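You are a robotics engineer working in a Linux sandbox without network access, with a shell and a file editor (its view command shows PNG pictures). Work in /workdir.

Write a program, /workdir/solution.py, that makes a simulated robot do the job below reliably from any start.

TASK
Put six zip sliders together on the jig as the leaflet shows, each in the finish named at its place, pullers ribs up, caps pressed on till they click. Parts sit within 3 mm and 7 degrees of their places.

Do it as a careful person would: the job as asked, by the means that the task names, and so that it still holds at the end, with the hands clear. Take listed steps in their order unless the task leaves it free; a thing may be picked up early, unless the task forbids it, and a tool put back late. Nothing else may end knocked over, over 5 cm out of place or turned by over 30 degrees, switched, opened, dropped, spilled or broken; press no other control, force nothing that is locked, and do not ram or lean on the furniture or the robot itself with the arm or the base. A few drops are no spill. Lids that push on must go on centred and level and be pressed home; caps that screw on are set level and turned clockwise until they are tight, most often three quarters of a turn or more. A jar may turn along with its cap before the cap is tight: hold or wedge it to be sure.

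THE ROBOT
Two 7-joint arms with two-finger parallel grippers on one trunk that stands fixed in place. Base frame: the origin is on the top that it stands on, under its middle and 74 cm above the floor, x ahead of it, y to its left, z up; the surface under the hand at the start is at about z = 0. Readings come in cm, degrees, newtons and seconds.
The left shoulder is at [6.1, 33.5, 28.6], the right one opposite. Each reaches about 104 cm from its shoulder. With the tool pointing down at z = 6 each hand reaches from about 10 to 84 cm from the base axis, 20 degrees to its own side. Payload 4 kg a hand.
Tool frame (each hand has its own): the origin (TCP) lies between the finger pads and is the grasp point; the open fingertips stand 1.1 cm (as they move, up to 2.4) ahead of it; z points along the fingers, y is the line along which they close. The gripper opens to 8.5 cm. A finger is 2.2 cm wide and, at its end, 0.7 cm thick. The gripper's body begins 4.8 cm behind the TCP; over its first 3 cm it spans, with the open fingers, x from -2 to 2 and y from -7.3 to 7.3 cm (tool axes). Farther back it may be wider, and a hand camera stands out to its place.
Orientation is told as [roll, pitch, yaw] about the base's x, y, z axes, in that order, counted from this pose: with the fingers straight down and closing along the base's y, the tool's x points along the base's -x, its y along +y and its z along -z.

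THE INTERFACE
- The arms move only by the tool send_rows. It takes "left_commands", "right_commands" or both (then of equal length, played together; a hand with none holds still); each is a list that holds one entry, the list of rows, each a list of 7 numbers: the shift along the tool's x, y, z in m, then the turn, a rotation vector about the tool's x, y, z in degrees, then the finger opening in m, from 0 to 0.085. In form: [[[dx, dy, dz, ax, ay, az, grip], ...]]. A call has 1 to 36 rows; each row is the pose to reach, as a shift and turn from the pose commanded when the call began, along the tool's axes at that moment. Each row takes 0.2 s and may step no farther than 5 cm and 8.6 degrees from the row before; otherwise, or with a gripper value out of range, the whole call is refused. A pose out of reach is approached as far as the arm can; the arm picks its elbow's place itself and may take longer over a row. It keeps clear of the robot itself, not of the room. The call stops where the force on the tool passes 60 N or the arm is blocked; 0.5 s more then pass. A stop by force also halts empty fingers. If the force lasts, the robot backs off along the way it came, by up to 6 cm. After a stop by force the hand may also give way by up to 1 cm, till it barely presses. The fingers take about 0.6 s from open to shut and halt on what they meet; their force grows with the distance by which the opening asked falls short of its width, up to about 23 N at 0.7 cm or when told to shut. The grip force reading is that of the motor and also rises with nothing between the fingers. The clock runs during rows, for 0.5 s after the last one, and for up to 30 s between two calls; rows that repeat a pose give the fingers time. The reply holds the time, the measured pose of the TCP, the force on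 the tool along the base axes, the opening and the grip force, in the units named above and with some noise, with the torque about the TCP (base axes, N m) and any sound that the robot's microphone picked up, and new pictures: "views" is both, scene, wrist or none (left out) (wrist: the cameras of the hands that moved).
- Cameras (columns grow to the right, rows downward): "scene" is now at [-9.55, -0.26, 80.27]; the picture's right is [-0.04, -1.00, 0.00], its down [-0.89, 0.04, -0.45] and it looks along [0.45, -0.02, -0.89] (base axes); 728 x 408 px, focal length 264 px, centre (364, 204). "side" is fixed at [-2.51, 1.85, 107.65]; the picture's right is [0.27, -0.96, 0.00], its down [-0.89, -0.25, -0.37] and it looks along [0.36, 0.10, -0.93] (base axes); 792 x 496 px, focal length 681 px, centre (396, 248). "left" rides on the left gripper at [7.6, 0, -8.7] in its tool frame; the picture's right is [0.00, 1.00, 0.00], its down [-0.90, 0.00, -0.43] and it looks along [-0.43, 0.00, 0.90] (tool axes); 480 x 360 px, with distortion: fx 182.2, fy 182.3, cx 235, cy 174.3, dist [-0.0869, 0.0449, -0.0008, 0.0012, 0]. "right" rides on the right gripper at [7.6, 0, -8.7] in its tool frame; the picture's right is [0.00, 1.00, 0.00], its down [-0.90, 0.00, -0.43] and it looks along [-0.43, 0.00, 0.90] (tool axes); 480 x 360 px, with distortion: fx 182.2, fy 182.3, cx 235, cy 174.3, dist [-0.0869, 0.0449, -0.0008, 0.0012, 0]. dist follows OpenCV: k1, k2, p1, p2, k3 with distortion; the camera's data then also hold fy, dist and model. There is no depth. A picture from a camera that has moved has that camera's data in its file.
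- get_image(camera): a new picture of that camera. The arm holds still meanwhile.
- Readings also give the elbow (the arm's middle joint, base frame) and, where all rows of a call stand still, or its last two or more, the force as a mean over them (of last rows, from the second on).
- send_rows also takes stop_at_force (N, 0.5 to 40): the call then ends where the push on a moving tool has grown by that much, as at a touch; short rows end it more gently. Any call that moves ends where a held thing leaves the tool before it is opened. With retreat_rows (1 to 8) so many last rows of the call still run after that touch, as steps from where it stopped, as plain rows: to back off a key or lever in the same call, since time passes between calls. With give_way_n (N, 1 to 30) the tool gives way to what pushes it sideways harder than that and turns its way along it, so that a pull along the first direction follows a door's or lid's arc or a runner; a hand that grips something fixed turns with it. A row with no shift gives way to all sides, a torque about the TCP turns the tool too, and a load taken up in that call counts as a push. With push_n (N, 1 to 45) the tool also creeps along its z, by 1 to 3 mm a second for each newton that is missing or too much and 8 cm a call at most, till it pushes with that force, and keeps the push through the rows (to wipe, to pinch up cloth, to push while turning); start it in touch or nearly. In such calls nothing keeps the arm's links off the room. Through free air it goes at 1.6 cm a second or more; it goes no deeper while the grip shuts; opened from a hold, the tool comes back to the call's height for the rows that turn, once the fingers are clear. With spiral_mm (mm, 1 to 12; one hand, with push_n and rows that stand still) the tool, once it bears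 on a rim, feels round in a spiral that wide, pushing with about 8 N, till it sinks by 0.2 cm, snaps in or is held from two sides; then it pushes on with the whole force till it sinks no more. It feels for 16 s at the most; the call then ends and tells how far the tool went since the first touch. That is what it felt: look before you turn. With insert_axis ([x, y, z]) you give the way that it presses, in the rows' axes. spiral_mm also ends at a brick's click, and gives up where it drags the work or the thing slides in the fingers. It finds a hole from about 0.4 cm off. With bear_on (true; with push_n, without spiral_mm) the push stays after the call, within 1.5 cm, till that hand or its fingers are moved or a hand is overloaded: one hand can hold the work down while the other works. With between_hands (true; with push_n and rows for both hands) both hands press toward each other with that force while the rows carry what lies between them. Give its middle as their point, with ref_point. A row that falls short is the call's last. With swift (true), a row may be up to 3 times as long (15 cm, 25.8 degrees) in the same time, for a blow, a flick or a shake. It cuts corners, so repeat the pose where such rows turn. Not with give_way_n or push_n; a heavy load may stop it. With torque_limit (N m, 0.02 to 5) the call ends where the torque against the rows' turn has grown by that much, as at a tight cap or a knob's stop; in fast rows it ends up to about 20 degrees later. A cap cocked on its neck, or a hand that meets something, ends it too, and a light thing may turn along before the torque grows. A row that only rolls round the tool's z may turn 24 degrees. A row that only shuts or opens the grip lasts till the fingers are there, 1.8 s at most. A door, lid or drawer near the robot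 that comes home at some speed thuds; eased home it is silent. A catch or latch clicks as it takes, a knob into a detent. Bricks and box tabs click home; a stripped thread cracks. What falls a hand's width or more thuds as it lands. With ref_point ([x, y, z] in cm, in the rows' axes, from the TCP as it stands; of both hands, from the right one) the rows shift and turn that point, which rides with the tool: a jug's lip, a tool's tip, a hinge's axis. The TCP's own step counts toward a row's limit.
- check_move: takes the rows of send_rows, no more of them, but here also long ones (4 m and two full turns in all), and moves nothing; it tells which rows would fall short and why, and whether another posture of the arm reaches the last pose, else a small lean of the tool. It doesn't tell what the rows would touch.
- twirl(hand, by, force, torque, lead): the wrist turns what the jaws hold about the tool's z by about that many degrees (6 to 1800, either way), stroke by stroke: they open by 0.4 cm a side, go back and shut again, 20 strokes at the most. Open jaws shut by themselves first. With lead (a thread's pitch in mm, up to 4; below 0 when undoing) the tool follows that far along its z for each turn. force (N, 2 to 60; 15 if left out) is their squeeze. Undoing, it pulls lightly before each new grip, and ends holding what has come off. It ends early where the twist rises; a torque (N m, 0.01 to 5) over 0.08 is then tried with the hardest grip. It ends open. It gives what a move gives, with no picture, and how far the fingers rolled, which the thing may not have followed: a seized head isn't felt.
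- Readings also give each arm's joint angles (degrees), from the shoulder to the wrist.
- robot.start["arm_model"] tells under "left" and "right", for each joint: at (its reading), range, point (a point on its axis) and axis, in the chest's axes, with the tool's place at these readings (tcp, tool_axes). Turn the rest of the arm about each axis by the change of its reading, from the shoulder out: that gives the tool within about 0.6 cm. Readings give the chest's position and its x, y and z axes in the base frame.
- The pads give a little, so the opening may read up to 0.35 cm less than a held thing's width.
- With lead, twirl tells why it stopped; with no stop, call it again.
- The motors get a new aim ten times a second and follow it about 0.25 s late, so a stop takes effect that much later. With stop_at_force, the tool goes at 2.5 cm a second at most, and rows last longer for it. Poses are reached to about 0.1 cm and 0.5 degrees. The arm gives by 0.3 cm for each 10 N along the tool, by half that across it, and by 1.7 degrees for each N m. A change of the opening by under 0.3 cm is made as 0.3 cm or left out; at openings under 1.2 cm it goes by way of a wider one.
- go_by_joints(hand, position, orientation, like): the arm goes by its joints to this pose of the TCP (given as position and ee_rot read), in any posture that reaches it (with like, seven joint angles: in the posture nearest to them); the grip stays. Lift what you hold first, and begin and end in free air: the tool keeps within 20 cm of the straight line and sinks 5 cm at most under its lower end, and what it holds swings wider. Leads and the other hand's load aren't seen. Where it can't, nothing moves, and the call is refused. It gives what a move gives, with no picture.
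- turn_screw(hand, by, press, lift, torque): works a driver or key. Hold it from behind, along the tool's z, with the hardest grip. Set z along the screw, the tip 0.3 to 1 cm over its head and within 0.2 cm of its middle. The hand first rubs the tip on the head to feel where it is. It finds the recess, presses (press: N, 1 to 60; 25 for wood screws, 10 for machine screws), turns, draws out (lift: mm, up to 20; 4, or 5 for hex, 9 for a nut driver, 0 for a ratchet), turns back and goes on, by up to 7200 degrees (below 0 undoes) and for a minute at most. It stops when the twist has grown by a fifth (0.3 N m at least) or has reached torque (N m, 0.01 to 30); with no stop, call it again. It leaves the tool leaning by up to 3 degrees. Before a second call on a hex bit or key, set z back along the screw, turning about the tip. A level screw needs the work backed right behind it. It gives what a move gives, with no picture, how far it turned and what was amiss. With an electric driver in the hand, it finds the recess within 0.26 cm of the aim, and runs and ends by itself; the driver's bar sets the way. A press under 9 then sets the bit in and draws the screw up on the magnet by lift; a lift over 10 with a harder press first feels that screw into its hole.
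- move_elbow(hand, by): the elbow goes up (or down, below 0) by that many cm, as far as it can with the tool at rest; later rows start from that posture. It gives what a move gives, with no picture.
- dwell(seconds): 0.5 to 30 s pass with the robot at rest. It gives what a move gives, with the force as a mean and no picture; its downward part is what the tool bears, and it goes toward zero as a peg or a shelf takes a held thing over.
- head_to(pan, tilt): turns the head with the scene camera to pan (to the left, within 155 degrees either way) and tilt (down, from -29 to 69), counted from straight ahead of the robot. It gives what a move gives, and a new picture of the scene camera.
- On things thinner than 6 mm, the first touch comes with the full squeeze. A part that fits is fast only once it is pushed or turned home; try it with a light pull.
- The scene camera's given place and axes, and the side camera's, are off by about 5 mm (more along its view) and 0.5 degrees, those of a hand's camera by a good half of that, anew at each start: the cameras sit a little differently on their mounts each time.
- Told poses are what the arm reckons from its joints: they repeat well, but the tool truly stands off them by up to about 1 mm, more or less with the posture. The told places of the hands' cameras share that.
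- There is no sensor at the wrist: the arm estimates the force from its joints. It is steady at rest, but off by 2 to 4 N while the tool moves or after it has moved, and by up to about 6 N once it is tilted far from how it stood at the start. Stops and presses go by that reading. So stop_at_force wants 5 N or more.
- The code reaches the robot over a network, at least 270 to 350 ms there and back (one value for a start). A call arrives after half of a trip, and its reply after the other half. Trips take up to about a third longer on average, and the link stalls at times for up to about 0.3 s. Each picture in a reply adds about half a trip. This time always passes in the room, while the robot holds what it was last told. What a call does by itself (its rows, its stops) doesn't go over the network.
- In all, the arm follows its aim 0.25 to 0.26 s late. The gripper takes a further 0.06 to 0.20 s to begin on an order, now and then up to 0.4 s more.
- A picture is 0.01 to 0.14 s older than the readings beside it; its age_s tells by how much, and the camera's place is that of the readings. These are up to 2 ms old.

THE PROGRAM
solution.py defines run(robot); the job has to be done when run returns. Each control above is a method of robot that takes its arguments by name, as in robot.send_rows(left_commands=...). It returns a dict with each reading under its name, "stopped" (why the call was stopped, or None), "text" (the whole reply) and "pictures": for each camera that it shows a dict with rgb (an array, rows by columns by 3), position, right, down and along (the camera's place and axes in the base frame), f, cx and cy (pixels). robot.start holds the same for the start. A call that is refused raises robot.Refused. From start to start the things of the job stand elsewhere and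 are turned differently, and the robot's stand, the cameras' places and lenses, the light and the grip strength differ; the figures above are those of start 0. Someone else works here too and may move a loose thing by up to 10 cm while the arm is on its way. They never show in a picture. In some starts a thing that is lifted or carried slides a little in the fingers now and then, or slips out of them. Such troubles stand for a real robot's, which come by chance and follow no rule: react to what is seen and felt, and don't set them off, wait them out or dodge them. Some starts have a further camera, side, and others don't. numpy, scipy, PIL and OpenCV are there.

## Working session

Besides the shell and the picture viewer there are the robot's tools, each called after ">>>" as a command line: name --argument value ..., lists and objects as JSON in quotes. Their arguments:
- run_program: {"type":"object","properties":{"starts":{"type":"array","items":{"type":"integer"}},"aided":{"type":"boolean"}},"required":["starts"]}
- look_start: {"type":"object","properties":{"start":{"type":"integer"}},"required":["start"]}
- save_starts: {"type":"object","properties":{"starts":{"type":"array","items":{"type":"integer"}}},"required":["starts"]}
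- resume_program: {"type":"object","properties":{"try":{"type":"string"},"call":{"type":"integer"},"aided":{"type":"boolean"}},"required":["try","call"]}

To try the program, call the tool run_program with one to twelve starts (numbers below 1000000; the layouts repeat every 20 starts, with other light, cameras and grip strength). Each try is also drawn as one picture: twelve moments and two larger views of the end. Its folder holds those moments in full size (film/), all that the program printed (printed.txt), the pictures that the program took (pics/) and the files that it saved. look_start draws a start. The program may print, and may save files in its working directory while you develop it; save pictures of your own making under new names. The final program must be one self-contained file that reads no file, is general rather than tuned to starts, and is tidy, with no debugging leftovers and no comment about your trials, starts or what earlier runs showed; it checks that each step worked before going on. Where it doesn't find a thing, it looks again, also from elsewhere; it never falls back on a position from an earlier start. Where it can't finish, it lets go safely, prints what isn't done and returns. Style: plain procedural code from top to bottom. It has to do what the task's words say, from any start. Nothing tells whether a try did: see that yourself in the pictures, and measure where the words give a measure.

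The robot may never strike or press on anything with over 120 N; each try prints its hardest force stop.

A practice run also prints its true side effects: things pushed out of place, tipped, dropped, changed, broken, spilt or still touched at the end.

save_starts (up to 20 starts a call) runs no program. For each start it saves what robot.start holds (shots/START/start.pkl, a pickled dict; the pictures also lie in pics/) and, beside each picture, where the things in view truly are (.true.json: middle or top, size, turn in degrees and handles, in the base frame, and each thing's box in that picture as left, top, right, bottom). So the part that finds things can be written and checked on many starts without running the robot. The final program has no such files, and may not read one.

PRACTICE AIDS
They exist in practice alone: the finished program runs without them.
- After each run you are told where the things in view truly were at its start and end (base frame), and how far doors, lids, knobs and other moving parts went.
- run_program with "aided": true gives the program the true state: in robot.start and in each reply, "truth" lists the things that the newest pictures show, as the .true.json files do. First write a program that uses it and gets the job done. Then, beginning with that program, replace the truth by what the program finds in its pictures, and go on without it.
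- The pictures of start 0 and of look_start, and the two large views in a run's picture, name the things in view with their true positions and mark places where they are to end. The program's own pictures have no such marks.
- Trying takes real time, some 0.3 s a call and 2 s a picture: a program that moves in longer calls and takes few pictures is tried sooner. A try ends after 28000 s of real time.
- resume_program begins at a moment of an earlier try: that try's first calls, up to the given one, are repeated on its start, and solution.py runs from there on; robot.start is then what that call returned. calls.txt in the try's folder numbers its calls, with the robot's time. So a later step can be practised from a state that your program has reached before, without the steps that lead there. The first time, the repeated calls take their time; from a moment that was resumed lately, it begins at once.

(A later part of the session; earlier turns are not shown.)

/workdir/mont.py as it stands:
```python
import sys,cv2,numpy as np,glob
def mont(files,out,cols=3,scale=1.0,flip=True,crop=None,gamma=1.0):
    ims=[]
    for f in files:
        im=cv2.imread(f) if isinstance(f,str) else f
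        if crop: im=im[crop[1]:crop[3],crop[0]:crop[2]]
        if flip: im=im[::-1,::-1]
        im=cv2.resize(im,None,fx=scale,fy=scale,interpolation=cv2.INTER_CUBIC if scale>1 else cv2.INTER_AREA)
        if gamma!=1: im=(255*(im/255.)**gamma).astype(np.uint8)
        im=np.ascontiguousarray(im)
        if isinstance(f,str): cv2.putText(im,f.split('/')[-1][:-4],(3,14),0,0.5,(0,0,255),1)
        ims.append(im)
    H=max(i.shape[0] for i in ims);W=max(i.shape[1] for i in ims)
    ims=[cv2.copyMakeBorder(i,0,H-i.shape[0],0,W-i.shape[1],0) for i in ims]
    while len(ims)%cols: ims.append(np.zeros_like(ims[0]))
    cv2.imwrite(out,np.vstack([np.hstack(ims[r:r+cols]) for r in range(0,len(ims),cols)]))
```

```bash
cd /workdir; cat src/e_move.py src/z_run.py
```

```text
# ---------------------------------------------------------------- moving the arms

CLEAR_HEIGHT = 5.2
PLAIN_POSTURE = [-19, 17, 0, 105, 0, 58, 0]
HAND_BALLS = np.array([(0, 0, z, 4.6) for z in (-9.5, -14, -19, -25, -31)] + [(7.6, 0, -9.5, 2.8), (6, 0, -13.5, 2.8)]
                      + [(x, side * y, z, radius) for side in (-1, 1)
                         for x, y, z, radius in ((0, 1.5, 0, 1.6), (0, 4.2, -2, 1.6), (0, 5.2, -5.5, 2.1), (4, 2, -17.5, 4))])


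def hand_at(position, yaw, pitch=0.0):
    """A tool pose: fingers down, turned by yaw, with the camera's side raised by pitch."""
    return frame(position, turn(z=yaw) @ turn(y=pitch) @ DOWN)


def tool_pose(job, hand):
    axes = Rotation.from_euler("xyz", job.now[hand + "_ee_rot"], degrees=True).as_matrix() @ DOWN
    return frame(job.now[hand + "_position"], axes)


def yaw_and_lean(pose):
    axis = np.cross([0, 0, -1], pose[:3, 2])
    lean = unit(axis) * angle_between(pose[:3, 2], (0, 0, -1))
    return heading((turn(*-lean) @ pose[:3, :3] @ DOWN)[:, 0]), lean


def wrist_rolls(job, hand, poses):
    """How far the wrist is rolled from the middle of its range at each pose."""
    x, z = poses[:, :3, 0], poses[:, :3, 2]
    out = poses[:, :3, 3] - 31 * z - job.shoulder[hand]
    return wrap(heading((x + z * x[:, 2:] / (1 - z[:, 2:])).T) - heading(out.T))


def room(job, hand, poses):
    """Least clearance at each pose: from the robot's columns, the leaflet, the wall, the ends of the arm's reach,
    and the postures with the upper arm upright, in which the shoulder's joints wind up."""
    centres, radii = apply_all(poses, HAND_BALLS[:, :3]), HAND_BALLS[:, 3]
    wrist = (poses[:, :3, 3] - 31 * poses[:, :3, 2] - job.shoulder[hand]).T
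    reach, outward = np.linalg.norm(wrist, axis=0), np.sign(job.shoulder[hand][1]) * poses[:, 1, 3]
    upright = np.hypot(np.hypot(*wrist[:2]) - 6.5, wrist[2] - 41.6) - 31.4
    gaps = [reach - 25.0, 71.5 - reach, upright, 30 + outward, 57 - outward, (centres[..., 1] - radii - job.wall - 2).min(1)]
    for (x, y, _), radius in [(shoulder, 5.5) for shoulder in job.shoulder.values()] + [((0, 0, 0), 8.0)]:
        gaps.append((np.hypot(centres[..., 0] - x, centres[..., 1] - y) - radii - radius).min(1))
    if job.leaflet is not None:
        x, y, z = np.moveaxis(undo(job.leaflet, centres), -1, 0)
        gaps.append((np.maximum.reduce([0.858 * (19.1 - x) + 0.513 * (z + 1.2), np.abs(y) - 22, z - 26]) - radii).min(1))
        gaps.append((26 - x).min(1))
    return np.min(gaps, axis=0)


def strain(job, hand, poses):
    """How awkward each pose is for an arm: about 0 if easy, over 100 if it can't be done."""
    rolls, gaps = np.abs(wrist_rolls(job, hand, poses)), room(job, hand, poses)
    leans = np.degrees(np.arccos(np.clip(-poses[:, 2, 2], -1, 1)))
    return (leans / 12 + (rolls / 100) ** 3 + np.maximum(2.5 - gaps, 0)
            + 100 * (gaps < 0.5) + 100 * (rolls > 140))


def path(job, hand, goals, step=4.5):
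    """Poses, one for each row, through the goals; the hand turns the way that its wrist has room for."""
    at, joints = job.aim[hand], job.now[hand + "_joint angles"]
    felt = job.roll_sign[hand] * (joints[4] + joints[6])
    roll = felt + wrap(wrist_rolls(job, hand, at[None])[0] - felt)
    poses = []
    for goal in goals:
        (yaw, lean), (goal_yaw, goal_lean) = yaw_and_lean(at), yaw_and_lean(goal)
        by, goal_roll = wrap(goal_yaw - yaw), wrist_rolls(job, hand, goal[None])[0]
        if abs(by) > 30:
            by = goal_roll - roll + wrap(by - goal_roll + roll)
        roll += by + wrap(goal_roll - roll - by)
        shift = goal[:3, 3] - at[:3, 3]
        count = math.ceil(max(np.linalg.norm(shift) / step, (abs(by) + np.linalg.norm(goal_lean - lean)) / 7.5) - 1e-3)
        for share in np.linspace(0, 1, max(count, 1) + 1)[1:]:
            axes = turn(*(lean + share * (goal_lean - lean))) @ turn(z=yaw + share * by) @ DOWN
            poses.append(frame(at[:3, 3] + share * shift, axes))
        at = goal
    return poses


def elbow_path(job, hand, poses):
    """Where the elbow goes as the arm follows these poses with the least turning of its joints."""
    arm, angles, elbows = job.arm[hand], np.array(job.now[hand + "_joint angles"]), []
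    for goal in np.repeat(poses, 2, axis=0):
        link, joints = frame(job.chest), []
        for point, axis, by in zip(np.array(arm["point"]), np.array(arm["axis"]), angles - arm["at"]):
            joints.append((apply(link, point), link[:3, :3] @ axis))
            link = link @ frame(point, turn(*(axis * by))) @ frame(-point)
        tool, (points, axes) = link @ frame(arm["tcp"], np.transpose(arm["tool_axes"])), np.transpose(joints, (1, 0, 2))
        miss = [*(goal - tool)[:3, 3], *Rotation.from_matrix(goal[:3, :3] @ tool[:3, :3].T).as_rotvec()]
        angles = angles + np.degrees(np.linalg.pinv(np.hstack([np.cross(axes, tool[:3, 3] - points), axes]).T, 1e-3) @ miss)
        elbows.append(points[3])
    return np.array(elbows[1::2])


def raise_elbow(job, hand):
    print("  elbow", hand, job.now[hand + "_joint angles"], job.now[hand + "_elbow"])  #dev
    with suppress(job.robot.Refused):
        job.now = job.robot.move_elbow(hand=hand, by=25)
        log_call(job, hand, job.aim[hand])  #dev
    print("  elbow now", job.now[hand + "_joint angles"], job.now[hand + "_elbow"])  #dev


def rows_clear_of_wall(job, hand, poses):
    """How many of these poses the arm can follow before its elbow swings out near the wall on the right."""
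    if hand == "left" or len(poses) < 4:
        return len(poses)
    near = elbow_path(job, hand, poses)[:, 1] < min(job.wall + 9, job.now["right_elbow"][1] - 1)
    return near.argmax() if near.any() else len(poses)


def move(job, hand, goals=(), opening=None, hold=0, step=4.5, touching=False, **options):
    """Takes a hand through the goals; gives False if it was stopped on the way.

    A hand that ends up touching nothing is then taken to be where it reads, which corrects its next move.
    """
    if opening is not None:
        job.opening[hand] = opening
    poses = path(job, hand, goals, step) or [job.aim[hand]]
    poses += poses[-1:] * hold
    while poses:
        count = rows_clear_of_wall(job, hand, poses[:22])
        if count < min(len(poses), 3):
            raise_elbow(job, hand)
            count = max(rows_clear_of_wall(job, hand, poses[:22]), 2)
        now, poses = poses[:count], poses[count:]
        rows = [[*pose[:3, 3] / 100, *Rotation.from_matrix(pose[:3, :3]).as_rotvec(degrees=True), job.opening[hand] / 100]
                for pose in np.linalg.inv(job.aim[hand]) @ np.array(now)]
        extras = {name: value for name, value in options.items() if name != "views" or not poses}
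        job.now = job.robot.send_rows(**{hand + "_commands": [np.array(rows).tolist()]}, **extras)
        job.rows = np.array(now, np.float32)  #dev
        log_call(job, hand, now[-1])  #dev
        job.clicked = "snap" in job.now["text"] or (job.clicked and "pop" not in job.now["text"])
        short = np.abs(tool_pose(job, hand) - now[-1])
        stopped = bool(job.now["stopped"]) or ("out of reach" in job.now["text"] and (short[:3, 3].max() > 0.4 or short[:3, :3].max() > 0.05))
        job.aim[hand] = now[-1] if (poses or touching) and not stopped else tool_pose(job, hand)
        if stopped:
            return False
    return True


def raised(job, hand, pose):
    """The pose, lifted if need be till the fingers and what they hold pass over everything on the table."""
    points = box_corners((-1.1, 1.1), (-2.5, 2.5), [2.4])
    if job.held is not None:
        points = np.vstack([points, apply(np.linalg.inv(job.held.grip), SHAPES[job.held.kind].points)])
    return shifted(pose, z=max(0.0, CLEAR_HEIGHT - apply(pose, points)[:, 2].min()))


def route(job, hand, goal):
    """Goals that lead up, across and down to a pose, round the robot's columns and the leaflet."""
    first, last = raised(job, hand, job.aim[hand]), raised(job, hand, goal)
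    side = np.sign(job.shoulder[hand][1])
    stops = [(x, side * y, z) for z in (8, 16) for x, y in ((36, 26), (34, 12), (30, 0), (40, 38), (28, 12))]
    ways = [[]] + [[frame(stop, end[:3, :3])] for stop in stops for end in (last, first)]
    ways += [[frame(stop, first[:3, :3]), frame(stop, last[:3, :3])] for stop in stops]
    need, gaps = min(0.8, *room(job, hand, np.array([first, last]))) - 0.05, []
    for way in ways:
        gaps.append(room(job, hand, np.array([first] + path(job, hand, [first, *way, last]))).min())
        if gaps[-1] > need:
            break
    return [first, *ways[np.argmax(gaps)], last, goal]


def wound_up(job, hand):
    joints = job.now[hand + "_joint angles"]
    return joints[1] < 0 or abs(joints[2]) > 55


def park(job, hand):
    """Takes a hand out of the other's way, and its arm to a plain posture."""
    side = np.sign(job.shoulder[hand][1])
    place, yaw = (42, side * 45, 22), wrap(180 + side * 20)

    def away():
        return np.linalg.norm(job.aim[hand][:3, 3] - place) > 3

    for _ in range(2):
        if away():
            move(job, hand, route(job, hand, hand_at(place, yaw)))
    if away():
        move(job, hand, [shifted(job.aim[hand], z=8)])
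    if away() or wound_up(job, hand):
        print("  by joints", hand, job.now[hand + "_joint angles"])  #dev
        with suppress(job.robot.Refused):
            job.now = job.robot.go_by_joints(hand=hand, position=list(map(float, place)), orientation=[0, 0, float(yaw)], like=PLAIN_POSTURE)
            log_call(job, hand, hand_at(place, yaw))  #dev
            job.aim[hand] = tool_pose(job, hand)


def travel(job, hand, goal, opening=None, **options):
    """Takes a hand to a pose in free air, with the other one out of its way."""
    park(job, HANDS[hand == "left"])
    clear = raised(job, hand, job.aim[hand])
    if clear[2, 3] > job.aim[hand][2, 3] + 1.0 and (opening not in (None, job.opening[hand]) or wound_up(job, hand)):
        move(job, hand, [clear])
    if wound_up(job, hand):
        raise_elbow(job, hand)
    if wound_up(job, hand) and job.held is None:
        park(job, hand)
    return move(job, hand, route(job, hand, goal), opening, **options)


def width(job, hand):
    return job.now[hand + "_grip_width"]


def photograph(job, hand, goal=None, opening=None):
    """A view from a pose of the hand, or from where it is."""
    if goal is None or not travel(job, hand, goal, opening, hold=3, views="wrist"):
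        move(job, hand, hold=2, views="wrist")
    log_picture(job, hand)  #dev
    return make_view(job.now["pictures"][hand], tool_pose(job, hand), job.mount[hand], width(job, hand))


def lookouts(job, hand, point, height, slant):
    """Three poses from which the camera sees a point from three sides, and how awkward they are."""
    across, sets = unit(np.cross((0, 0, 1), point - job.shoulder[hand])), []
    slants = np.pad(np.vstack([(0, 0), 0.3 * COMPASS, 0.6 * COMPASS]), ((0, 0), (0, 1)))
    for lean, yaw in product((0, 12, 24, 36), range(0, 360, 20)):
        axes = turn(*(across * lean)) @ turn(z=yaw) @ DOWN
        above = raised(job, hand, frame(point + (0, 0, height) - axes @ CAMERA_AT, axes))
        sets.append(np.tile(above, (len(slants), 3, 1, 1)))
        sets[-1][..., :3, 3] += height * (slants[:, None] + np.array([(0.07, -0.33, 0), (0.07, 0.33, 0), (-0.44, 0, 0)]) @ turn(z=yaw).T)
    poses, lens = np.reshape(sets, (-1, 4, 4)), job.lens[hand]
    around = apply_all(np.linalg.inv(poses), point + box_corners((-1.7, 0, 1.7), (-1.7, 0, 1.7), [0]))
    costs = strain(job, hand, poses) + 30 * (sample(lens.free, project(lens, around)) < 0.9).mean(1)
    costs += 0.004 * np.abs(wrist_rolls(job, hand, poses) - wrist_rolls(job, hand, job.aim[hand][None]))
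    costs = costs.reshape(len(sets), -1, 3).mean(2) + 8 * np.linalg.norm(slants - slant, axis=1)
    return poses.reshape(-1, 3, 4, 4)[costs.argmin()], costs.min()


def survey_poses(job, hand):
    side = np.sign(job.shoulder[hand][1])
    stations = ((39, 41, 21, 0), (31, 39, 11, 80), (29, 15, 14, 50), (18, 9, 11, 30), (42, 21, 19, -10))
    return [hand_at((x, side * y, z), 180 + side * yaw) for x, y, z, yaw in stations]


def survey(job):
    """Views of the whole table."""
    return [photograph(job, hand, pose, 8.5) for hand in HANDS for pose in survey_poses(job, hand)]


def follow_jig(job, views, point):
    """Checks in close views of a point on the jig that it stands where it did, and finds it anew if not."""
    found = fit_jig(job.jig, views)
    print("  jig share", np.round(found.shares, 2)) if np.mean(found.shares) < 0.55 else None  #dev
    pose = found.pose if np.mean(found.shares) > 0.42 else find_jig(survey(job))
    if pose is not None and (apart(apply(pose, undo(job.jig, point)), point) > 0.4 or angle_between(pose[:3, 0], job.jig[:3, 0]) > 2):
        note_jig(job, pose)


def look_at(job, point, hand=None, height=14.5, slant=0.0):
    """Three views of a point, by the given hand or else the one that does it best; fewer if there is no room for them."""
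    point = np.array([point[0], point[1], job.rest[cells_of(job, np.array(point))] + 0.8])
    x, y, _ = undo(job.jig, point)
    hand = hand or HANDS[int(y < -15.5 * (x > 7))]
    choices = [(*lookouts(job, side, point, above, slant), side, above) for side in HANDS for above in {height, 14.5}]
    poses, _, hand, _ = min(choices, key=lambda choice: choice[1] + 4 * (choice[2] != hand) + 6 * (choice[3] != height))
    poses = [pose for pose in poses if room(job, hand, pose[None])[0] > 0.2]
    job.look = SimpleNamespace(hand=hand, views=[photograph(job, hand, pose, 8.5) for pose in poses])
    if poses and -8 < x < 5 and abs(y) < 18:
        follow_jig(job, job.look.views, point)
    return job.look.views


# ---------------------------------------------------------------- the job

def begin(robot):
    job = SimpleNamespace(robot=robot, now=robot.start, jig=None, board=None, leaflet=None, held=None, fresh=None, look=None,
                          parts=[], places=[], false=[], examined=[], failed_grips=[], rounds=0, clicked=False,
                          arm=robot.start["arm_model"], chest=robot.start["chest position"], wall=WALL_Y + 8.5,
                          aim={}, opening={}, shoulder={}, roll_sign={}, mount={}, lens={})
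    for hand in HANDS:
        arm = job.arm[hand]
        job.aim[hand], job.opening[hand] = tool_pose(job, hand), 8.5
        job.shoulder[hand] = np.add(arm["point"][1], job.chest)
        job.roll_sign[hand] = -np.sign(np.dot(arm["axis"][6], arm["tool_axes"][2]))
    return job


def get_bearings(job):
    """Calibrates the hands' cameras, finds the jig and reads its labels; gives the views taken, or None."""
    for hand in HANDS:
        move(job, hand, [shifted(job.aim[hand], z=3)])
        park(job, hand)
    views = []
    for hand in HANDS:
        shots = []
        for pose in survey_poses(job, hand):
            travel(job, hand, pose, hold=3)
            move(job, hand, views="wrist")
            log_picture(job, hand)  #dev
            shots.append((job.now["pictures"][hand], tool_pose(job, hand)))
        job.mount[hand] = find_mount([picture for picture, _ in shots[:4]])
        job.lens[hand] = make_view(shots[0][0], np.eye(4), job.mount[hand], 8.5)
        views += [make_view(picture, tool, job.mount[hand], 8.5) for picture, tool in shots]
    job.jig = find_jig(views)
    if job.jig is None:
        views += survey(job)
        job.jig = find_jig(views)
    if job.jig is None:
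        return None
    job.board, job.leaflet, job.wall = job.jig, find_leaflet(job.jig, views), job.jig[1, 3] + WALL_Y
    note_supports(job)
    for ys in (HOLDER_YS[:3], HOLDER_YS[3:]):
        hand = HANDS[int(apply(job.jig, (0, ys[1], 0))[1] > 0)]
        close = [photograph(job, hand, job.jig @ hand_at((-9, ys[1] + y, 8), 180)) for y in (2.5, -2.5)]
        for y in ys:
            finish, lead = read_label(job.jig, close, y)
            if lead < 0.15:
                closer = look_at(job, apply(job.jig, (LABEL_X, y, 0)))
                finish, lead = max([(finish, lead), *(read_label(job.jig, [view], y) for view in closer)], key=lambda reading: reading[1])
            job.places.append(SimpleNamespace(y=y, holder=job.jig @ frame((0, y, 0)), finish=finish, parts={},
                                              tries=dict.fromkeys(KINDS, 0), cap_failures=0, hand=None))
    return views


def assemble(job):
    views = get_bearings(job)
    if views is None:
        return
    take_stock(job, views)
    log_stock(job)  #dev
    steps = [(places, kind) for places in (job.places[:1], job.places[1:]) for kind in KINDS]
    while job.now["time"] < TIME_ALLOWED:
        todo = [(number, place, kind) for number, (places, kind) in enumerate(steps) for place in places
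                if len(place.parts) == KINDS.index(kind) and place.tries[kind] < MOST_TRIES]
        if not todo:
            return
        _, place, kind = min(todo, key=lambda step: (step[0], step[1].tries[step[2]] // TRIES_IN_A_ROW))
        place.tries[kind], job.clicked = place.tries[kind] + 1, False
        work_on(job, place, kind)


def withdraw(job):
    """Puts down whatever is still held, and takes both hands clear."""
    for hand in HANDS:
        if job.held is not None and job.opening[hand] == 0 and width(job, hand) > 0.2:
            move(job, hand, [shifted(job.aim[hand], z=-held_pose(job, hand)[2, 3])], step=0.5, stop_at_force=6)
            let_go(job, hand, width(job, hand) + 1.0)
    for hand in HANDS:
        park(job, hand)


def run(robot):
    job = begin(robot)
    try:
        assemble(job)
    except Exception as trouble:
        print("Stopped early:", repr(trouble))
        __import__("traceback").print_exc(file=__import__("sys").stdout)  #dev
    log_dump(job)  #dev
    withdraw(job)
    if not job.places:
        print("Not done: the jig wasn't found.")
    for number, place in enumerate(job.places, 1):
        for kind in KINDS:
            if kind not in place.parts:
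                print(f"Not done: the {place.finish} {kind} at place {number} from the left.")
```

```bash
cd /workdir; cat dv.py; cat devlog.py | head -120; cat ed.py; cat mkres.py
```

```text
"""dev helpers on top of the src pieces"""
import os,glob,pickle,time,sys
os.environ['OMP_NUM_THREADS']='1';os.environ['OPENBLAS_NUM_THREADS']='1'
for _f in sorted(glob.glob('/workdir/src/[a-y]_*.py')): exec(compile(open(_f).read(),_f,'exec'))
from mont import mont
cv2.setNumThreads(1)
RUNS=sorted(glob.glob('/workdir/runs/007_*'))+sorted(glob.glob('/workdir/runs/016_*'))
def log(r):
    f=open(r+'/log.pkl','rb'); L=[]
    while f.peek(1): L.append(pickle.load(f))
    return L[0] if isinstance(L[0],list) else L
NOMINAL=frame(CAMERA_AT,CAMERA_AXES)
def overlay(view,items,centre=None,half=(42,42),s=4,text='',hides=None,gamma=.75):
    if centre is None: centre=apply(items[0][1],items[0][0].middle)
    u=np.clip(project(view,centre).round().astype(int),half,np.array([480,360])-half); o=u-half
    im=view.rgb[o[1]:u[1]+half[1],o[0]:u[0]+half[0],::-1]
    im=cv2.resize(np.ascontiguousarray(im),None,fx=s,fy=s,interpolation=cv2.INTER_CUBIC); im=(255*(im/255.)**gamma).astype(np.uint8)
    for shape,pose in items:
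        g=in_sight(shape,pose,view,hides or nothing)
        for i,ol in zip(g.seen,g.outline):
            a,b=[((project(view,apply(pose,shape.points[i]+k*shape.tangents[i]))-o+.5)*s-.5)*16 for k in(-.25,.25)]
            cv2.line(im,tuple(a.astype(int).tolist()),tuple(b.astype(int).tolist()),(255,0,255) if ol else (255,255,0),1,cv2.LINE_AA,4)
    im=np.ascontiguousarray(im[::-1,::-1])
    for k,t in enumerate(text.split('\n')): cv2.putText(im,t,(2,12+13*k),0,0.42,(0,0,255),1,cv2.LINE_AA)
    return im
def show(ims,cols,out='/workdir/v/a.png'): mont(ims,out,cols=cols,flip=False)
np.set_printoptions(precision=2,suppress=True,linewidth=200)
exec(open('/workdir/devlog.py').read())
SH={'left':np.array([6.1,33.5,28.6]),'right':np.array([6.1,-33.5,28.6])}
def fake_job(jig):
    job=SimpleNamespace(wall=jig[1,3]+WALL_Y,jig=jig,board=jig,leaflet=jig,failed_grips=[],examined=[],rounds=0,clicked=False,parts=[],false=[],held=None,shoulder=SH,now={'time':0},calls=0)
    job.places=[SimpleNamespace(y=y,holder=jig@frame((0,y,0)),finish=f,parts={},hand=None) for y,f in zip(HOLDER_YS,'gold black silver black silver gold'.split())]
    note_supports(job); return job
def load_state(run,i=None,call=None):
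    L=log(run); S=L[-1]['states']
    c,s=S[i] if i is not None else [x for x in S if x[0]==call][-1]
    job=SimpleNamespace(**pickle.loads(s)); job.fresh=job.look=None; job.board=getattr(job,"board",job.jig); job.leaflet=getattr(job,"leaflet",job.board); job.failed_grips=getattr(job,"failed_grips",[]); job.wall=job.board[1,3]+WALL_Y; job.chest=[0,0,28.56]; job.arm=L[-1].get("model"); [setattr(p,"ribs",getattr(p,"ribs","up" if p.kind=="puller" else None)) for p in job.parts]; note_supports(job)
    job.now={'time':0,'left_joint angles':[0]*7,'right_joint angles':[0]*7}
    e=next(e for e in L if 'cam' in e)
    job.lens={h:make_view(e['cam'],np.eye(4),job.mount[h],8.5) for h in HANDS}
    return job,L
rr=_r


import pickle, time
LOG, STATES, ARM = [], [], []
def _r(v, n=2): return np.round(np.asarray(v, float), n).tolist()
def _truth(job, kind, p):
    T = [t for t in job.now.get("truth") or [] if kind in t["name"] and apart(t["centre"], p) < 3]
    if not T: return ""
    t = min(T, key=lambda t: apart(t["centre"], p))
    return "T[%s %s y%d t%d]" % (t["name"][0], _r(np.subtract(t["centre"], p)), wrap(t["yaw"] + 90), t["tilt"])
def _pose(kind, pose): return "%s y%.0f t%.0f" % (_r(apply(pose, SHAPES[kind].middle)), heading(pose[:, 0]), angle_between(pose[:3, 2], (0, 0, 1)))
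def log_call(job, hand, aim):
    job.calls = getattr(job, "calls", 0) + 1
    t = job.now["text"]
    if job.now["stopped"] or "out of reach" in t or "leant" in t:
        print("  !! call", job.calls, hand, job.now[hand + "_position"], "aim", _r(aim[:3, 3], 1), str(job.now["stopped"])[:70], [l[:120] for l in t.split("\n") if "out of reach" in l or "leant" in l])
    elif "heard" in t or "snap" in t:
        print("  !! call", job.calls, [l[:120] for l in t.split("\n") if "heard" in l or "snap" in l])
    ARM.append((job.calls, hand, tool_pose(job, hand), job.now[hand + "_joint angles"], job.now[hand + "_elbow"], getattr(job, "rows", None))); job.rows = None
def log_picture(job, hand):
    LOG.append({})
    with open("log.pkl", "ab" if len(LOG) > 1 else "wb") as f:
        pickle.dump(dict(tag="c%d" % job.calls, hand=hand, tool=tool_pose(job, hand), width=width(job, hand), cam=job.now["pictures"][hand], truth=job.now.get("truth")), f)
def log_found(job, tag, spot, f):
    print(" ", tag, "p%d" % (len(LOG) - 1), _r(spot[:2], 1), f and "%s %s %s %s s%.1f tr%.1f %s %s %s" % (f.finish, f.kind, _pose(f.kind, f.pose), "flat" if f.flat else "LEAN", f.score, f.trust, _r(f.shares), _r(f.colour, 1) + ([] if np.isnan(f.ribs) else ["ribs", round(float(f.ribs), 1)]), _truth(job, f.kind, apply(f.pose, SHAPES[f.kind].middle))))
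def log_state(job, hand, tag, part):
    r = job.now
    print("  " + tag, "c%d" % job.calls, r[hand + "_position"], "F", r[hand + "_contact_force"], "w", width(job, hand), "SNAP" if "snap" in r["text"] else "")
def log_seat(job, place, f):
    rel = np.linalg.inv(seat_of(place, f.kind)) @ f.pose
    print("  seat p%d" % (len(LOG) - 1), f.kind, _r(rel[:3, 3]), _r(Rotation.from_matrix(rel[:3, :3]).as_rotvec(degrees=True), 1), "s%.1f" % f.score, _r(f.shares), _truth(job, f.kind, apply(f.pose, SHAPES[f.kind].middle)))
def log_hand(job, hand, part, pose, f):
    rel = np.linalg.inv(pose) @ f.pose
    LOG[-1]["held"] = (part.kind, pose)
    print("  in hand p%d" % (len(LOG) - 1), _r(rel[:3, 3]), _r(Rotation.from_matrix(rel[:3, :3]).as_rotvec(degrees=True), 1), "s%.1f" % f.score, _r(f.shares), _truth(job, part.kind, apply(pose, SHAPES[part.kind].middle)))
def log_plan(job, part, plan, place):
    job.mark = job.calls
    STATES.append((job.calls, pickle.dumps({k: v for k, v in vars(job).items() if k not in ("robot", "now", "look", "lens", "rest", "ground", "fresh", "arm")})))
    print("PLAN t%d c%d" % (job.now["time"], job.calls), [p is place for p in job.places].index(True), part.finish, part.kind, *[part.ribs] * (part.kind == "puller" and part.ribs != "up"), _pose(part.kind, part.pose), plan and "%s w%.1f o%.1f cost %.1f lean %.0f %s" % (plan.hand, plan.width, plan.opening, plan.cost, angle_between(plan.pose[:3, 2], (0, 0, -1)),
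          "FIT" if plan.stop is None else "stop " + _pose(part.kind, plan.stop @ np.linalg.inv(plan.grip))))
def log_stock(job):
    print("jig", _r(job.jig[:3, 3]), "leaflet", _r(undo(job.jig, job.leaflet[:3, 3]), 1), [p.finish[0] for p in job.places], "t", job.now["time"], "missing", missing(job), len(job.parts))
def log_dump(job):
    print("END t", job.now["time"], "calls", job.calls, "pictures", len(LOG), "cpu %.0f" % time.process_time(), "MB", __import__("resource").getrusage(0).ru_maxrss // 1000)
    pickle.dump(dict(tag="job", jig=job.jig, mount=job.mount, shoulder=job.shoulder, states=STATES, arm=ARM, model=job.robot.start.get("arm_model")), open("log.pkl", "ab"))
import builtins
def print(*a, **k):
    with open("dev.txt", "a") as f: builtins.print(*a, file=f)
    if str(a[0]).startswith(("Not done", "Stopped")): builtins.print(*a)
def sub(path, old, new, count=1):
    s=open(path).read(); assert s.count(old)>=1, (path, old); open(path,'w').write(s.replace(old,new,count))
def cut(path, start, end=None):
    s=open(path).read(); i=s.index(start); j=s.index(end,i) if end else len(s); return s[i:j]
def swap(path, start, end, new): sub(path, cut(path,start,end), new)
A,B,C,D,E,F,G,H,Z=['/workdir/src/'+f+'.py' for f in 'a_head b_see c_find d_parts e_move f_stock g_plan h_work z_run'.split()]
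"""mkres.py RUN CALL [extra.py...] : builds solution.py that goes on from a saved state"""
import sys,base64,zlib,subprocess
from dv import *
job,L=load_state(sys.argv[1],call=int(sys.argv[2]))
d={k:v for k,v in vars(job).items() if k not in('now','rest','ground')}
d['lens']={h:SimpleNamespace(pose=v.pose,focal=v.focal,centre=v.centre,free=v.free) for h,v in job.lens.items()}
open('/tmp/res.py','w').write('''

import base64, zlib
def begin(robot):
    job = SimpleNamespace(**pickle.loads(zlib.decompress(base64.b64decode(%r))))
    job.robot, job.now = robot, robot.start
    upgrade(job)
    note_supports(job)
    return job
def upgrade(job): pass
def get_bearings(job): return []
_take_stock = take_stock
def take_stock(job, views, doubts=()):
    if views: _take_stock(job, views, doubts)
'''%base64.b64encode(zlib.compress(pickle.dumps(d))))
subprocess.run(['python','build.py','/tmp/res.py']+sys.argv[3:])
```

```bash
cd /workdir; cat src/d_parts.py src/f_stock.py
```

```text
# ---------------------------------------------------------------- finding the loose parts

PAD = 100
SEARCH_RADIUS = {"body": 2.1, "puller": 3.2, "cap": 1.6}
SURE_SCORE = {"body": 3.6, "puller": 4.2, "cap": 1.8}
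STEADY_LIES = {"body": [turn(x=by) @ turn(z=nose) for by, nose in ((0, 0), (90, -6.8), (-90, 6.8), (151, 0), (180, 0), (209, 0))],
               "puller": [np.eye(3), turn(x=90)], "cap": [turn(x=by) for by in (0, 90, -90, 180)]}
COMPASS = np.array([turn(z=way)[:2, 0] for way in range(0, 360, 45)])
LEANS = [turn(*(by * way)) for by in (17, 33) for way in COMPASS]
LEANING_LIES = {"body": LEANS, "cap": LEANS + [turn(x=by) for by in (-120, -60, 60, 120)],
                "puller": [turn(y=pitch) @ turn(x=roll) for pitch in range(-27, 28, 9) for roll in (-36, -16, 0, 16, 36)]
                + [turn(x=by) for by in (-60, 60)]}


def cells_of(job, points):
    """The cells of the height maps, a millimetre each, under these points."""
    cells = ((undo(job.board, points)[..., :2] + (30, 70)) * 10).astype(int)
    return np.clip(cells[..., 0], 0, 699), np.clip(cells[..., 1], 0, 1399)


def middle_of(part):
    return apply(part.pose, SHAPES[part.kind].middle)


def heap(job, ground, blocks):
    """A height map with these blocks added."""
    height = ground.copy()
    for block in sorted(blocks, key=lambda block: block[:, 2].max()):
        cv2.fillConvexPoly(height, cv2.convexHull(np.column_stack(cells_of(job, block)[::-1]).astype(np.int32)), block[:, 2].max())
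    return np.maximum(height, ground)


def blocks_of(parts):
    return [apply(part.pose, block) for part in parts for block in SHAPES[part.kind].blocks]


def height_map(job, parts):
    """The ground with the holders and these parts on it."""
    return heap(job, job.ground, [apply(job.jig, block) for block in JIG.blocks[1:]] + blocks_of(parts))


def supports(job, loose=()):
    """A height map of all that a part can rest on, these loose parts included."""
    return cv2.erode(height_map(job, [*loose, *(part for part in job.parts if part.seated)]), np.ones((3, 3)))


def note_supports(job):
    """Notes the heights of the ground (the table, the board, the rack and the plate), bare and with all that is fixed on it."""
    slabs = [(job.board, BOARD, BOARD_TOP), (job.jig, PLATE, PLATE_TOP)] + [(job.board, rail, RAIL_TOP) for rail in RAILS]
    job.ground = heap(job, np.zeros((700, 1400)), [apply(pose, box_corners(np.add(sides[:2], (0.05, -0.05)), np.add(sides[2:], (0.05, -0.05)), [top - PLATE_TOP]))
                                                   for pose, sides, top in slabs])
    job.rest = supports(job)


def note_jig(job, pose):
    """Notes that the jig has slid to a new pose, with all that is on its holders."""
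    change, job.jig = pose @ np.linalg.inv(job.jig), pose
    print("JIG MOVED", np.round(undo(job.board, pose[:3, 3]), 2), round(heading(pose[:, 0]), 1))  #dev
    for place in job.places:
        place.holder, place.hand = change @ place.holder, None
        for part in place.parts.values():
            part.pose = change @ part.pose
    note_supports(job)


def cover(job, place, but=None):
    """A test of which lines of sight near a place run into the ground, the jig or another known part."""
    others = [(SHAPES[part.kind], part.pose) for part in job.parts if part is not but and apart(middle_of(part), place) < 6]

    def hides(rays):
        hidden = rays[..., 2] < job.ground[cells_of(job, rays)] - 0.2
        for shape, pose in others + [(JIG, job.jig)]:
            hidden[:, 2:] |= inside(shape, undo(pose, rays[:, 2:]))
        return hidden.any(1)
    return hides


def corner_strength(view, points, seen):
    """How strong the picture's edges are in their weakest direction, around these points of a level grid."""
    colour = np.log(cv2.GaussianBlur(sample(view.rgb, project(view, points)), (0, 0), 0.6) + np.float32(20))
    du, dv = gradients(colour - 0.5 * colour.mean(2, keepdims=True))
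    damping = seen[..., None] / np.sqrt(np.sqrt((du ** 2 + dv ** 2).sum(2, keepdims=True)) + 0.03)
    uu, vv, uv = (cv2.GaussianBlur((a * b * damping ** 2).sum(2), (0, 0), 3.0) for a, b in ((du, du), (dv, dv), (du, dv)))
    return (uu + vv) / 2 - np.hypot((uu - vv) / 2, uv)


def find_spots(job, views):
    """Places where a loose part may lie, each with its strength, the strongest first."""
    points = apply(job.board, grid(np.arange(-24, 26, 0.2), np.arange(-52, 52, 0.2), 1.3 - PLATE_TOP))
    on_jig = [box_corners((-2.5, 3.8), (y - 1.3, y + 1.3), (0, 1.6)) for y in HOLDER_YS] + [box_corners((PLATE[0], -7.4), PLATE[2:], [0])]
    on_jig += [box_corners((PLATE[1] - 0.3, PLATE[1]), (side * 16.7, side * PLATE[3]), (-1, 0)) for side in (-1, 1)]
    leaflet = [box_corners((18.6, 45), (-23, 23), (-PLATE_TOP, -PLATE_TOP + 0.1)),
               np.vstack([box_corners([18.6], (-22, 22), [-PLATE_TOP]), box_corners([32], (-22, 22), (-PLATE_TOP, 23))])]
    known = [apply(job.jig, block) for block in on_jig] + [apply(job.leaflet, block) for block in leaflet]
    total, weight = np.zeros((2, *points.shape[:2]))
    for view in views:
        mask, sight = view.free.copy(), view.pose[:3, 3] - points
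        for block in known:
            if (undo(view.pose, block)[:, 2] > 0.5).any():
                paint(view, mask, block, 0)
        seen = cv2.erode(sample(mask, project(view, points)), np.ones((5, 5))) > 0.9
        share = (sight[..., 2] / np.linalg.norm(sight, axis=-1)) ** 4
        total = total + share * corner_strength(view, points, seen)
        weight = weight + share * cv2.GaussianBlur(seen.astype(float), (0, 0), 3.0)
    strength = total / np.maximum(weight, 0.3)
    strength = cv2.GaussianBlur(strength - ndimage.percentile_filter(strength, 30, (71, 1)), (0, 0), 3.5)
    peaks = (strength == ndimage.maximum_filter(strength, 7)) & (strength > 0.003) & (points[..., 0] > 9)
    for shoulder in job.shoulder.values():
        peaks &= apart(np.moveaxis(points, -1, 0), shoulder) > 6.5
    return sorted(zip(strength[peaks], points[peaks]), key=lambda spot: -spot[0])


def edge_maps(view):
    """For twelve directions, how good an edge (0 to 1) lies at or beside each pixel."""
    maps = []
    uu, vv, uv = ((a * b).sum(2) for a, b in ((view.du, view.du), (view.dv, view.dv), (view.du, view.dv)))
    for way in np.radians(np.arange(0, 180, 15)).tolist():
        across = np.maximum((uu + vv) / 2 + (uu - vv) / 2 * math.cos(2 * way) + uv * math.sin(2 * way), 0)
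        strength = np.maximum(np.sqrt(across) - 1.2 * np.sqrt(np.maximum(uu + vv - across, 0)), 0)
        maps.append(cv2.GaussianBlur(strength / (strength + 2.6 * float(view.grain)), (0, 0), 0.8))
    return np.pad(np.where(view.free > 0, maps, 0.25) - 0.25, ((0, 0), (PAD, PAD), (PAD, PAD))).astype(np.float32)


def search(job, kind, place, views, rest, lies, leaning=False):
    """Lays a part on its supports around a place, in each lie and at each yaw; gives the poses that suit best first."""
    shape = SHAPES[kind]
    steps = np.arange(-1, 1.001, 0.16 / SEARCH_RADIUS[kind]) * SEARCH_RADIUS[kind]
    spots = (grid(steps, steps, 0.0) + (place[0], place[1], 0)).reshape(-1, 3)
    rows, columns = cells_of(job, spots)
    for view in views:
        if not hasattr(view, "edges"):
            view.edges = edge_maps(view)
    found = []
    for lie, yaw in product(lies, np.arange(0, 180 if kind == "cap" else 360, 6 if kind == "puller" else 10)):
        axes = turn(z=yaw) @ lie
        arms = (shape.points - shape.middle) @ axes.T
        under = arms[(shape.points[:, 2] < 0.01) | (arms[:, 2] < arms[:, 2].min() + 0.1)][::2]
        reach = np.round(10 * under @ job.board[:3, :3]).astype(int)
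        ground = rest.take((rows * 1400 + columns)[:, None] + reach[:, 0] * 1400 + reach[:, 1], mode="clip")
        spots[:, 2] = (ground - under[:, 2]).max(1)
        touches = ground - under[:, 2] > spots[:, 2:] - 0.25
        steady = (touches.astype(np.float32) @ (under[:, :2] @ COMPASS.T > -0.3).astype(np.float32)).all(1)
        if leaning:
            steady &= np.where(touches, ground, 0).max(1) > np.where(touches, ground, 9).min(1) + 0.2
        if not steady.any():
            continue
        centres = spots[steady]
        centre, score = centres[np.argmin(np.linalg.norm(centres[:, :2] - place[:2], axis=1))], 0.0
        for view in views:
            sight = in_sight(shape, frame(centre - axes @ shape.middle, axes), view, nothing, anywhere=True)
            _, height, width = view.edges.shape
            origins = np.round(np.clip(project(view, centres), -20, (width - 2 * PAD + 20, height - 2 * PAD + 20)) + PAD)
            offsets = np.round(project(view, centre + arms[sight.seen]) - project(view, centre))
            ways = np.round(heading(sight.normals.T) / 15) % 12
            index = (origins @ (1, width)).astype(int)[:, None] + (offsets @ (1, width) + ways * width * height).astype(int)
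            score = score + view.edges.take(index, mode="clip") @ (sight.weights * np.where(sight.outline, 1.0, 0.6))
        found.append((score.max(), frame(centres[score.argmax()] - axes @ shape.middle, axes)))
    return [pose for _, pose in sorted(found, key=lambda pair: -pair[0])]


def near_a_step(job, kind, pose, rest):
    shape = SHAPES[kind]
    return np.ptp(rest[cells_of(job, apply(pose, shape.middle + 1.3 * (shape.points - shape.middle)))]) > 0.2


def borne(job, kind, pose, rest):
    """Whether its supports touch a part all round its middle."""
    points = apply(pose, SHAPES[kind].points)
    gaps = points[:, 2] - rest[cells_of(job, points)]
    arms = points[gaps < 0.22] - apply(pose, SHAPES[kind].middle)
    return (arms[:, :2] @ COMPASS.T > -0.35).any(0).all()


def hollow_shows(pose, views):
    """How plainly (0 to 0.5) the pictures show the hollow or the notch that a cap in this pose turns upward."""
    def shades(view, points):
        return np.log(sample(view.rgb, project(view, apply(pose, points))) + 10.0)

    if pose[2, 2] < -0.57:
        hollow = box_corners((-0.66, -0.58, -0.5, 0.5, 0.58, 0.66), (-0.08, 0, 0.08), [0.1])
        rim = np.vstack([box_corners((-0.85, -0.65, -0.45, 0.45, 0.65, 0.85), (-0.33, 0.33), [0]), box_corners((-0.92, 0.92), (-0.2, 0.2), [0])])
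        signs = [np.median(shades(view, rim).mean(1)) - np.median(shades(view, hollow).mean(1)) for view in views]
    else:
        side = [0.41 * np.sign(pose[2, 1])]
        notch = box_corners((-0.16, 0, 0.16), side, (0.1, 0.19, 0.28))
        wall = np.vstack([box_corners((-0.75, -0.55, 0.55, 0.75), side, (0.15, 0.3, 0.45)), box_corners((-0.3, 0, 0.3), side, [0.6])])
        signs = []
        for view in views:
            colour = np.median(shades(view, wall), axis=0)
            signs.append(np.abs(shades(view, notch) - colour).mean() - np.abs(shades(view, wall) - colour).mean())
    return np.clip(np.mean(signs), 0, 0.5)


def ribs_show(pose, views):
    """How plainly the pictures show ribs, two to the cm, on the upper face of a puller: from 1 on they are there."""
    points = grid(np.arange(-1.4, 2.1, 0.04), np.arange(-0.5, 0.51, 0.1), 0.28)
    waves = np.exp(2j * np.pi * points[..., :2] @ np.transpose([(2, 0), *product((1.5, 2, 2.5, 3, 3.5), (-2.73, -1.82, 1.82, 2.73))]))
    signs = []
    for view in views:
        pixels = project(view, apply(pose, points))
        if sample(view.free, pixels).min() > 0.9:
            shade = np.log(sample(view.rgb.mean(2, dtype=np.float32), pixels) + 10)
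            shade = (shade - ndimage.gaussian_filter1d(shade, 6, axis=0)) * np.sqrt(np.hanning(len(shade)))[:, None]
            ribs, *grain = np.abs((shade[..., None] * waves).mean((0, 1)))
            signs.append(ribs / (np.median(grain) + 0.00035) / 2.15)
    return np.mean(signs) if signs else np.nan


def settle(job, kind, pose, views, rest, but):
    """Fits a part that lies about so: in the nearest steady lie, or leaning where there is something to lean on."""
    shape = SHAPES[kind]
    middle = apply(pose, shape.middle)
    hides = cover(job, middle, but)
    fits = []
    if near_a_step(job, kind, pose, rest):
        fits.append(fit(shape, pose, views, (0.5, 0.5, 0.3, 8, 8, 8), hides, floor=lambda points: rest[cells_of(job, points)]))
        fits[0].flat, pose = False, fits[0].pose
        fits[0].score -= (0.16 if borne(job, kind, pose, rest) else 0.3) * abs(fits[0].score)
        middle = apply(pose, shape.middle)
    lie = min(STEADY_LIES[kind], key=lambda lie: angle_between(lie[2], pose[2, :3]))
    if not fits or angle_between(lie[2], pose[2, :3]) < 14:
        axes = turn(z=heading((pose[:3, :3] @ lie.T)[:, 0])) @ lie
        pose = frame(middle - axes @ shape.middle, axes)
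        points = apply(pose, shape.middle + 0.85 * (shape.points - shape.middle))
        pose[2, 3] += rest[cells_of(job, points)].max() - apply(pose, shape.points)[:, 2].min()
        fits.append(fit(shape, pose, views, (0.5, 0.5, 0.02, 0.001, 0.001, 8), hides))
        fits[-1].flat = lie is STEADY_LIES[kind][0]
    found = max(fits, key=lambda found: found.score)
    tilt = angle_between(found.pose[:3, 2], (0, 0, 1))
    if tilt > 55:
        found.score *= (0.72 + 1.25 * hollow_shows(found.pose, views) if kind == "cap"
                        else 0.75 if kind == "puller" else 0.96 if tilt < 125 else 0.85)
    found.kind, found.score = kind, found.score / len(views)
    return found


def colour_of(found, views):
    """How yellow a part looks, and how bright beside the rest of the picture."""
    shape = SHAPES[found.kind]
    cells = shape.low + (np.argwhere(shape.filled[::3, ::3, ::3]) * 3 + 0.5) * CELL
    points = apply(found.pose, shape.middle + 0.75 * (cells - shape.middle))
    looks = []
    for view in views:
        pixels = project(view, points)
        pixels = pixels[sample(view.free, pixels) > 0.9]
        if len(pixels) > 10:
            colours = np.log(sample(view.rgb, pixels) + 4.0)
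            looks.append((np.median(colours[:, 0] - colours[:, 2]),
                          np.percentile(colours.mean(1), 30) - np.log(np.median(view.grey[view.free > 0]) + 4.0)))
    return np.mean(looks, axis=0) if looks else (0, 0)


def rated(job, found, views):
    """Notes a fit's finish, and how sure it is that a part is there: from 1 on there is little doubt."""
    yellow, bright = colour_of(found, views)
    found.colour = yellow, bright  #dev
    found.finish = "gold" if yellow > 0.62 else "silver" if bright > -0.42 else "black"
    off_colour = np.clip(min(abs(yellow) - 0.18, 0.9 - yellow), 0, 0.5)
    edges = min(found.score / SURE_SCORE[found.kind] / (0.85 if found.finish == "black" else 1), (np.mean(found.shares) - 0.22) / 0.17)
    ends = undo(job.jig, apply(found.pose, SHAPES[found.kind].middle + [(-1, 0, 0), (1, 0, 0)]))
    on_lettering = found.kind == "cap" and found.finish != "gold" and (np.abs(ends[:, :2] - (LABEL_X, 0)) < (0.55, 17)).all()
    found.trust = edges * (1 - 1.5 * off_colour) * (0.55 if on_lettering else 1)
    found.ribs = ribs_show(found.pose, views) if found.kind == "puller" else np.nan
    return found


def overlaps(job, found, but):
    """Whether a find takes up the room of a known part, or is that very part."""
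    shape = SHAPES[found.kind]
    core = apply(found.pose, shape.middle + 0.7 * (shape.points - shape.middle))
    for part in job.parts:
        if part is not but and apart(middle_of(part), core[0]) < 7:
            other = SHAPES[part.kind]
            alike = (part.kind, part.finish) == (found.kind, found.finish) and np.abs(part.pose - found.pose).max() < 0.6
            if alike or (np.abs(undo(part.pose, core) - other.middle) < 0.42 * other.size).all(1).mean() > 0.25:
                return True
    return False


def seat_of(place, kind):
    """Where a part belongs: by the holder for a body, by the body for the others."""
    if kind == "body":
        return place.holder @ frame(SEAT[kind])
    body = place.parts["body"].pose
    x, y, _ = undo(place.holder, apply(body, np.subtract(SEAT["cap"], SEAT["body"])))
    if kind == "cap":
        return frame(apply(place.holder, (x, y, SEAT["cap"][2])), body[:3, :3])
    return place.holder @ frame((x, y, 0), turn(z=heading((4.9, -y)))) @ frame(np.subtract(SEAT[kind], (SEAT["cap"][0], 0, 0)))


def fit_at_seat(job, place, kind, views, but):
    """The best fit for a part at or near its seat."""
    seat = seat_of(place, kind)
    hides = cover(job, seat[:3, 3], but)
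    if kind == "body":
        starts, slack = [(x, 0, 0) for x in (0, -0.4, -0.8, -1.3, -1.8, -2.3)], (0.3, 0.2, 0.001, 0.001, 0.001, 3)
    else:
        starts, slack = [(0, 0, 0), (0, 0, 0.5), (0.35, 0, 0.4), (-0.35, 0, 0.4), (0, 0.4, 0.3), (0, -0.4, 0.3)], (0.3, 0.3, 0.2, 2, 3, 5)
    found = max((fit(SHAPES[kind], seat @ frame(start), views, slack, hides) for start in starts), key=lambda found: found.score)
    found.pose[2, 3] = max(found.pose[2, 3], seat[2, 3])
    found.kind, found.score, found.flat = kind, found.score / len(views), angle_between(found.pose[:3, 2], (0, 0, 1)) < 8
    log_seat(job, place, found)  #dev
    return rated(job, found, views)


def identify(job, spot, views, kinds, but=None):
    """The part that best explains what the views show around a spot; None if none does."""
    def fits_for(kind, lies, count, leaning=False, rest=job.rest):
        poses = search(job, kind, spot, views, rest, lies, leaning)[:count]
        return [rated(job, settle(job, kind, pose, views, rest, but), views) for pose in poses]

    def best_of(fits):
        fits = [found for found in fits if found.trust > 0.6 and not overlaps(job, found, but)]
        return max(fits, key=lambda found: (found.trust >= 1, found.score), default=None)

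    if len(views) < 2:
        return None
    fits = [found for kind in kinds for found in fits_for(kind, STEADY_LIES[kind][:1], 4)]
    fits += [fit_at_seat(job, place, kind, views, but) for place in job.places for kind in kinds
             if len(place.parts) == KINDS.index(kind) and apart(seat_of(place, kind)[:3, 3], spot) < 2.5]
    others = [part for part in job.parts if part.kind == "puller" and not part.seated and part is not but and apart(middle_of(part), spot) < 4.5]
    if others and "puller" in kinds:
        fits += fits_for("puller", LEANING_LIES["puller"], 6, rest=supports(job, others))
    best = best_of(fits)
    if best and best.flat and np.mean(best.shares) > 0.58:
        kinds = [best.kind] if best.kind == "cap" or (best.kind == "body" and near_a_step(job, "body", best.pose, job.rest)) else []
    for kind in kinds:
        fits += [found for lie in STEADY_LIES[kind][1:] for found in fits_for(kind, [lie], 2)]
        fits += fits_for(kind, LEANING_LIES[kind], 8, True)
    return best_of(fits)


# ---------------------------------------------------------------- keeping track of the parts

def missing(job):
    """The kinds and finishes of which too few parts are known."""
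    finishes = [place.finish for place in job.places]
    return {(kind, finish) for kind in KINDS for finish in finishes
            if sum(part.kind == kind and part.finish == finish for part in job.parts) < finishes.count(finish)}


def from_known_parts(job, spot):
    return min([apart(apply(part.pose, SHAPES[part.kind].points).T, spot).min() for part in job.parts], default=9.0)


def add_part(job, found, hand):
    """Notes a part that was found; if it is at all doubtful, only one that is missing and hasn't proved false before."""
    likely = (found.kind, found.finish) in missing(job) and all(apart(middle_of(found), spot) > 0.8 for spot in job.false)
    if (likely or found.trust > 1.25) and not overlaps(job, found, None):
        job.parts.append(SimpleNamespace(kind=found.kind, finish=found.finish, pose=found.pose, flat=found.flat, trust=found.trust,
                                         ribs="up" if found.ribs >= 1 else None, hand=hand, seated=False, confirmed=False,
                                         regrip=False, failures=0, misses=0))


def examine(job, spots, margin, looks):
    """Looks closely at spots that lie a margin off the known parts, till no part is missing; gives the doubtful finds."""
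    def open_question(spot):
        return missing(job) and from_known_parts(job, spot) >= margin and job.now["time"] < TIME_ALLOWED

    doubts = []
    for _ in range(looks):
        spots = list(filter(open_question, spots))
        if not spots:
            break
        views, again = look_at(job, spots[0]), []
        for spot in filter(open_question, [spot for spot in spots if apart(spot, spots[0]) < 4.5]):
            kinds = [kind for kind in KINDS if any(kind == other for other, _ in missing(job))
                     and (kind != "puller" or margin < 0.5 or abs(undo(job.jig, spot)[1]) < 18)]
            found = identify(job, spot, views, kinds)
            if found and found.trust < 1.6 and apart(middle_of(found), spot) > 0.8:
                found = max(found, identify(job, middle_of(found), views, kinds) or found, key=lambda found: found.score)
            log_found(job, "examine", spot, found)  #dev
            job.examined.append(spot)
            if found and found.trust >= 1:
                add_part(job, found, job.look.hand)
            elif found:
                doubts.append(found)
                if apart(middle_of(found), spots[0]) > 2.5:
                    again.append(middle_of(found))
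        spots = again + [spot for spot in spots if apart(spot, spots[0]) >= 4.5]
    return doubts


def take_stock(job, views, doubts=()):
    """Looks for the missing parts: at the plainest spots in these views, then at faint ones and on the jig, where they
    don't stand out. Each round prefers spots that weren't examined yet, and takes more doubtful finds as its last resort."""
    spots = find_spots(job, views)
    plain = sorted((spot for strength, spot in spots if strength > 0.012), key=lambda spot: -spot[1])
    doubts = [*doubts, *examine(job, plain, 0.9, 30)]
    if job.rounds:
        spots += [(0.006, spot) for spot in apply(job.jig, box_corners((LABEL_X, -2.5, 0.3, 3.1), np.arange(-16.8, 16.9, 2.8), [0]))]
    spots.sort(key=lambda spot: -spot[0] * 0.3 ** sum(apart(spot[1], other) < 1 for other in job.examined))
    doubts += examine(job, [spot for _, spot in spots], 0.35, 12 if job.rounds else 6)
    for found in sorted(doubts, key=lambda found: -found.trust):
        if found.trust > 0.85 - 0.1 * job.rounds:
            add_part(job, found, None)
    job.rounds += 1


def lose(job, part, spot):
    """Gives up a part's known pose and looks for it: around a spot, then everywhere."""
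    job.parts = [other for other in job.parts if other is not part]
    print("lost", part.finish, part.kind, np.round(spot, 1).tolist())  #dev
    if not missing(job):
        return
    spots = [(strength * (1.2 - apart(near, spot) / 13), near) for strength, near in find_spots(job, look_at(job, spot, height=22))]
    doubts = examine(job, [near for strength, near in sorted(spots, key=lambda pair: -pair[0]) if strength > 0.005], 0.45, 3)
    doubts += examine(job, [spot + (x, y, 0) for x, y in [(0, 0), *2.6 * COMPASS]], 0.0, 1)
    if missing(job):
        take_stock(job, survey(job), doubts)


def update(job, part, found):
    part.pose, part.flat, part.trust, part.ribs = found.pose, found.flat, found.trust, "up" if found.ribs >= 1 else None
    part.finish = found.finish if found.trust >= 1.3 else part.finish
    part.hand, job.fresh = job.look.hand, part


def look_again(job, part, hand=None, views=None):
    """Measures afresh how a loose part lies; gives False if it isn't there any more."""
    views = views or look_at(job, middle_of(part), hand)
    found = identify(job, middle_of(part), views, [part.kind], part)
    log_found(job, "again", middle_of(part), found)  #dev
    if not found or (found.finish != part.finish and found.trust < 1.3):
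        lose(job, part, middle_of(part))
        return False
    update(job, part, found)
    return True


def look_for_ribs(job, part):
    """Looks along a puller from its tail, where ribs show best, to learn which way up it lies."""
    views = look_at(job, middle_of(part), slant=0.6 * part.pose[:3, 0])
    if look_again(job, part, views=views) and part.ribs is None:
        part.ribs = "down" if ribs_show(part.pose, views) < 1 else "up"
```

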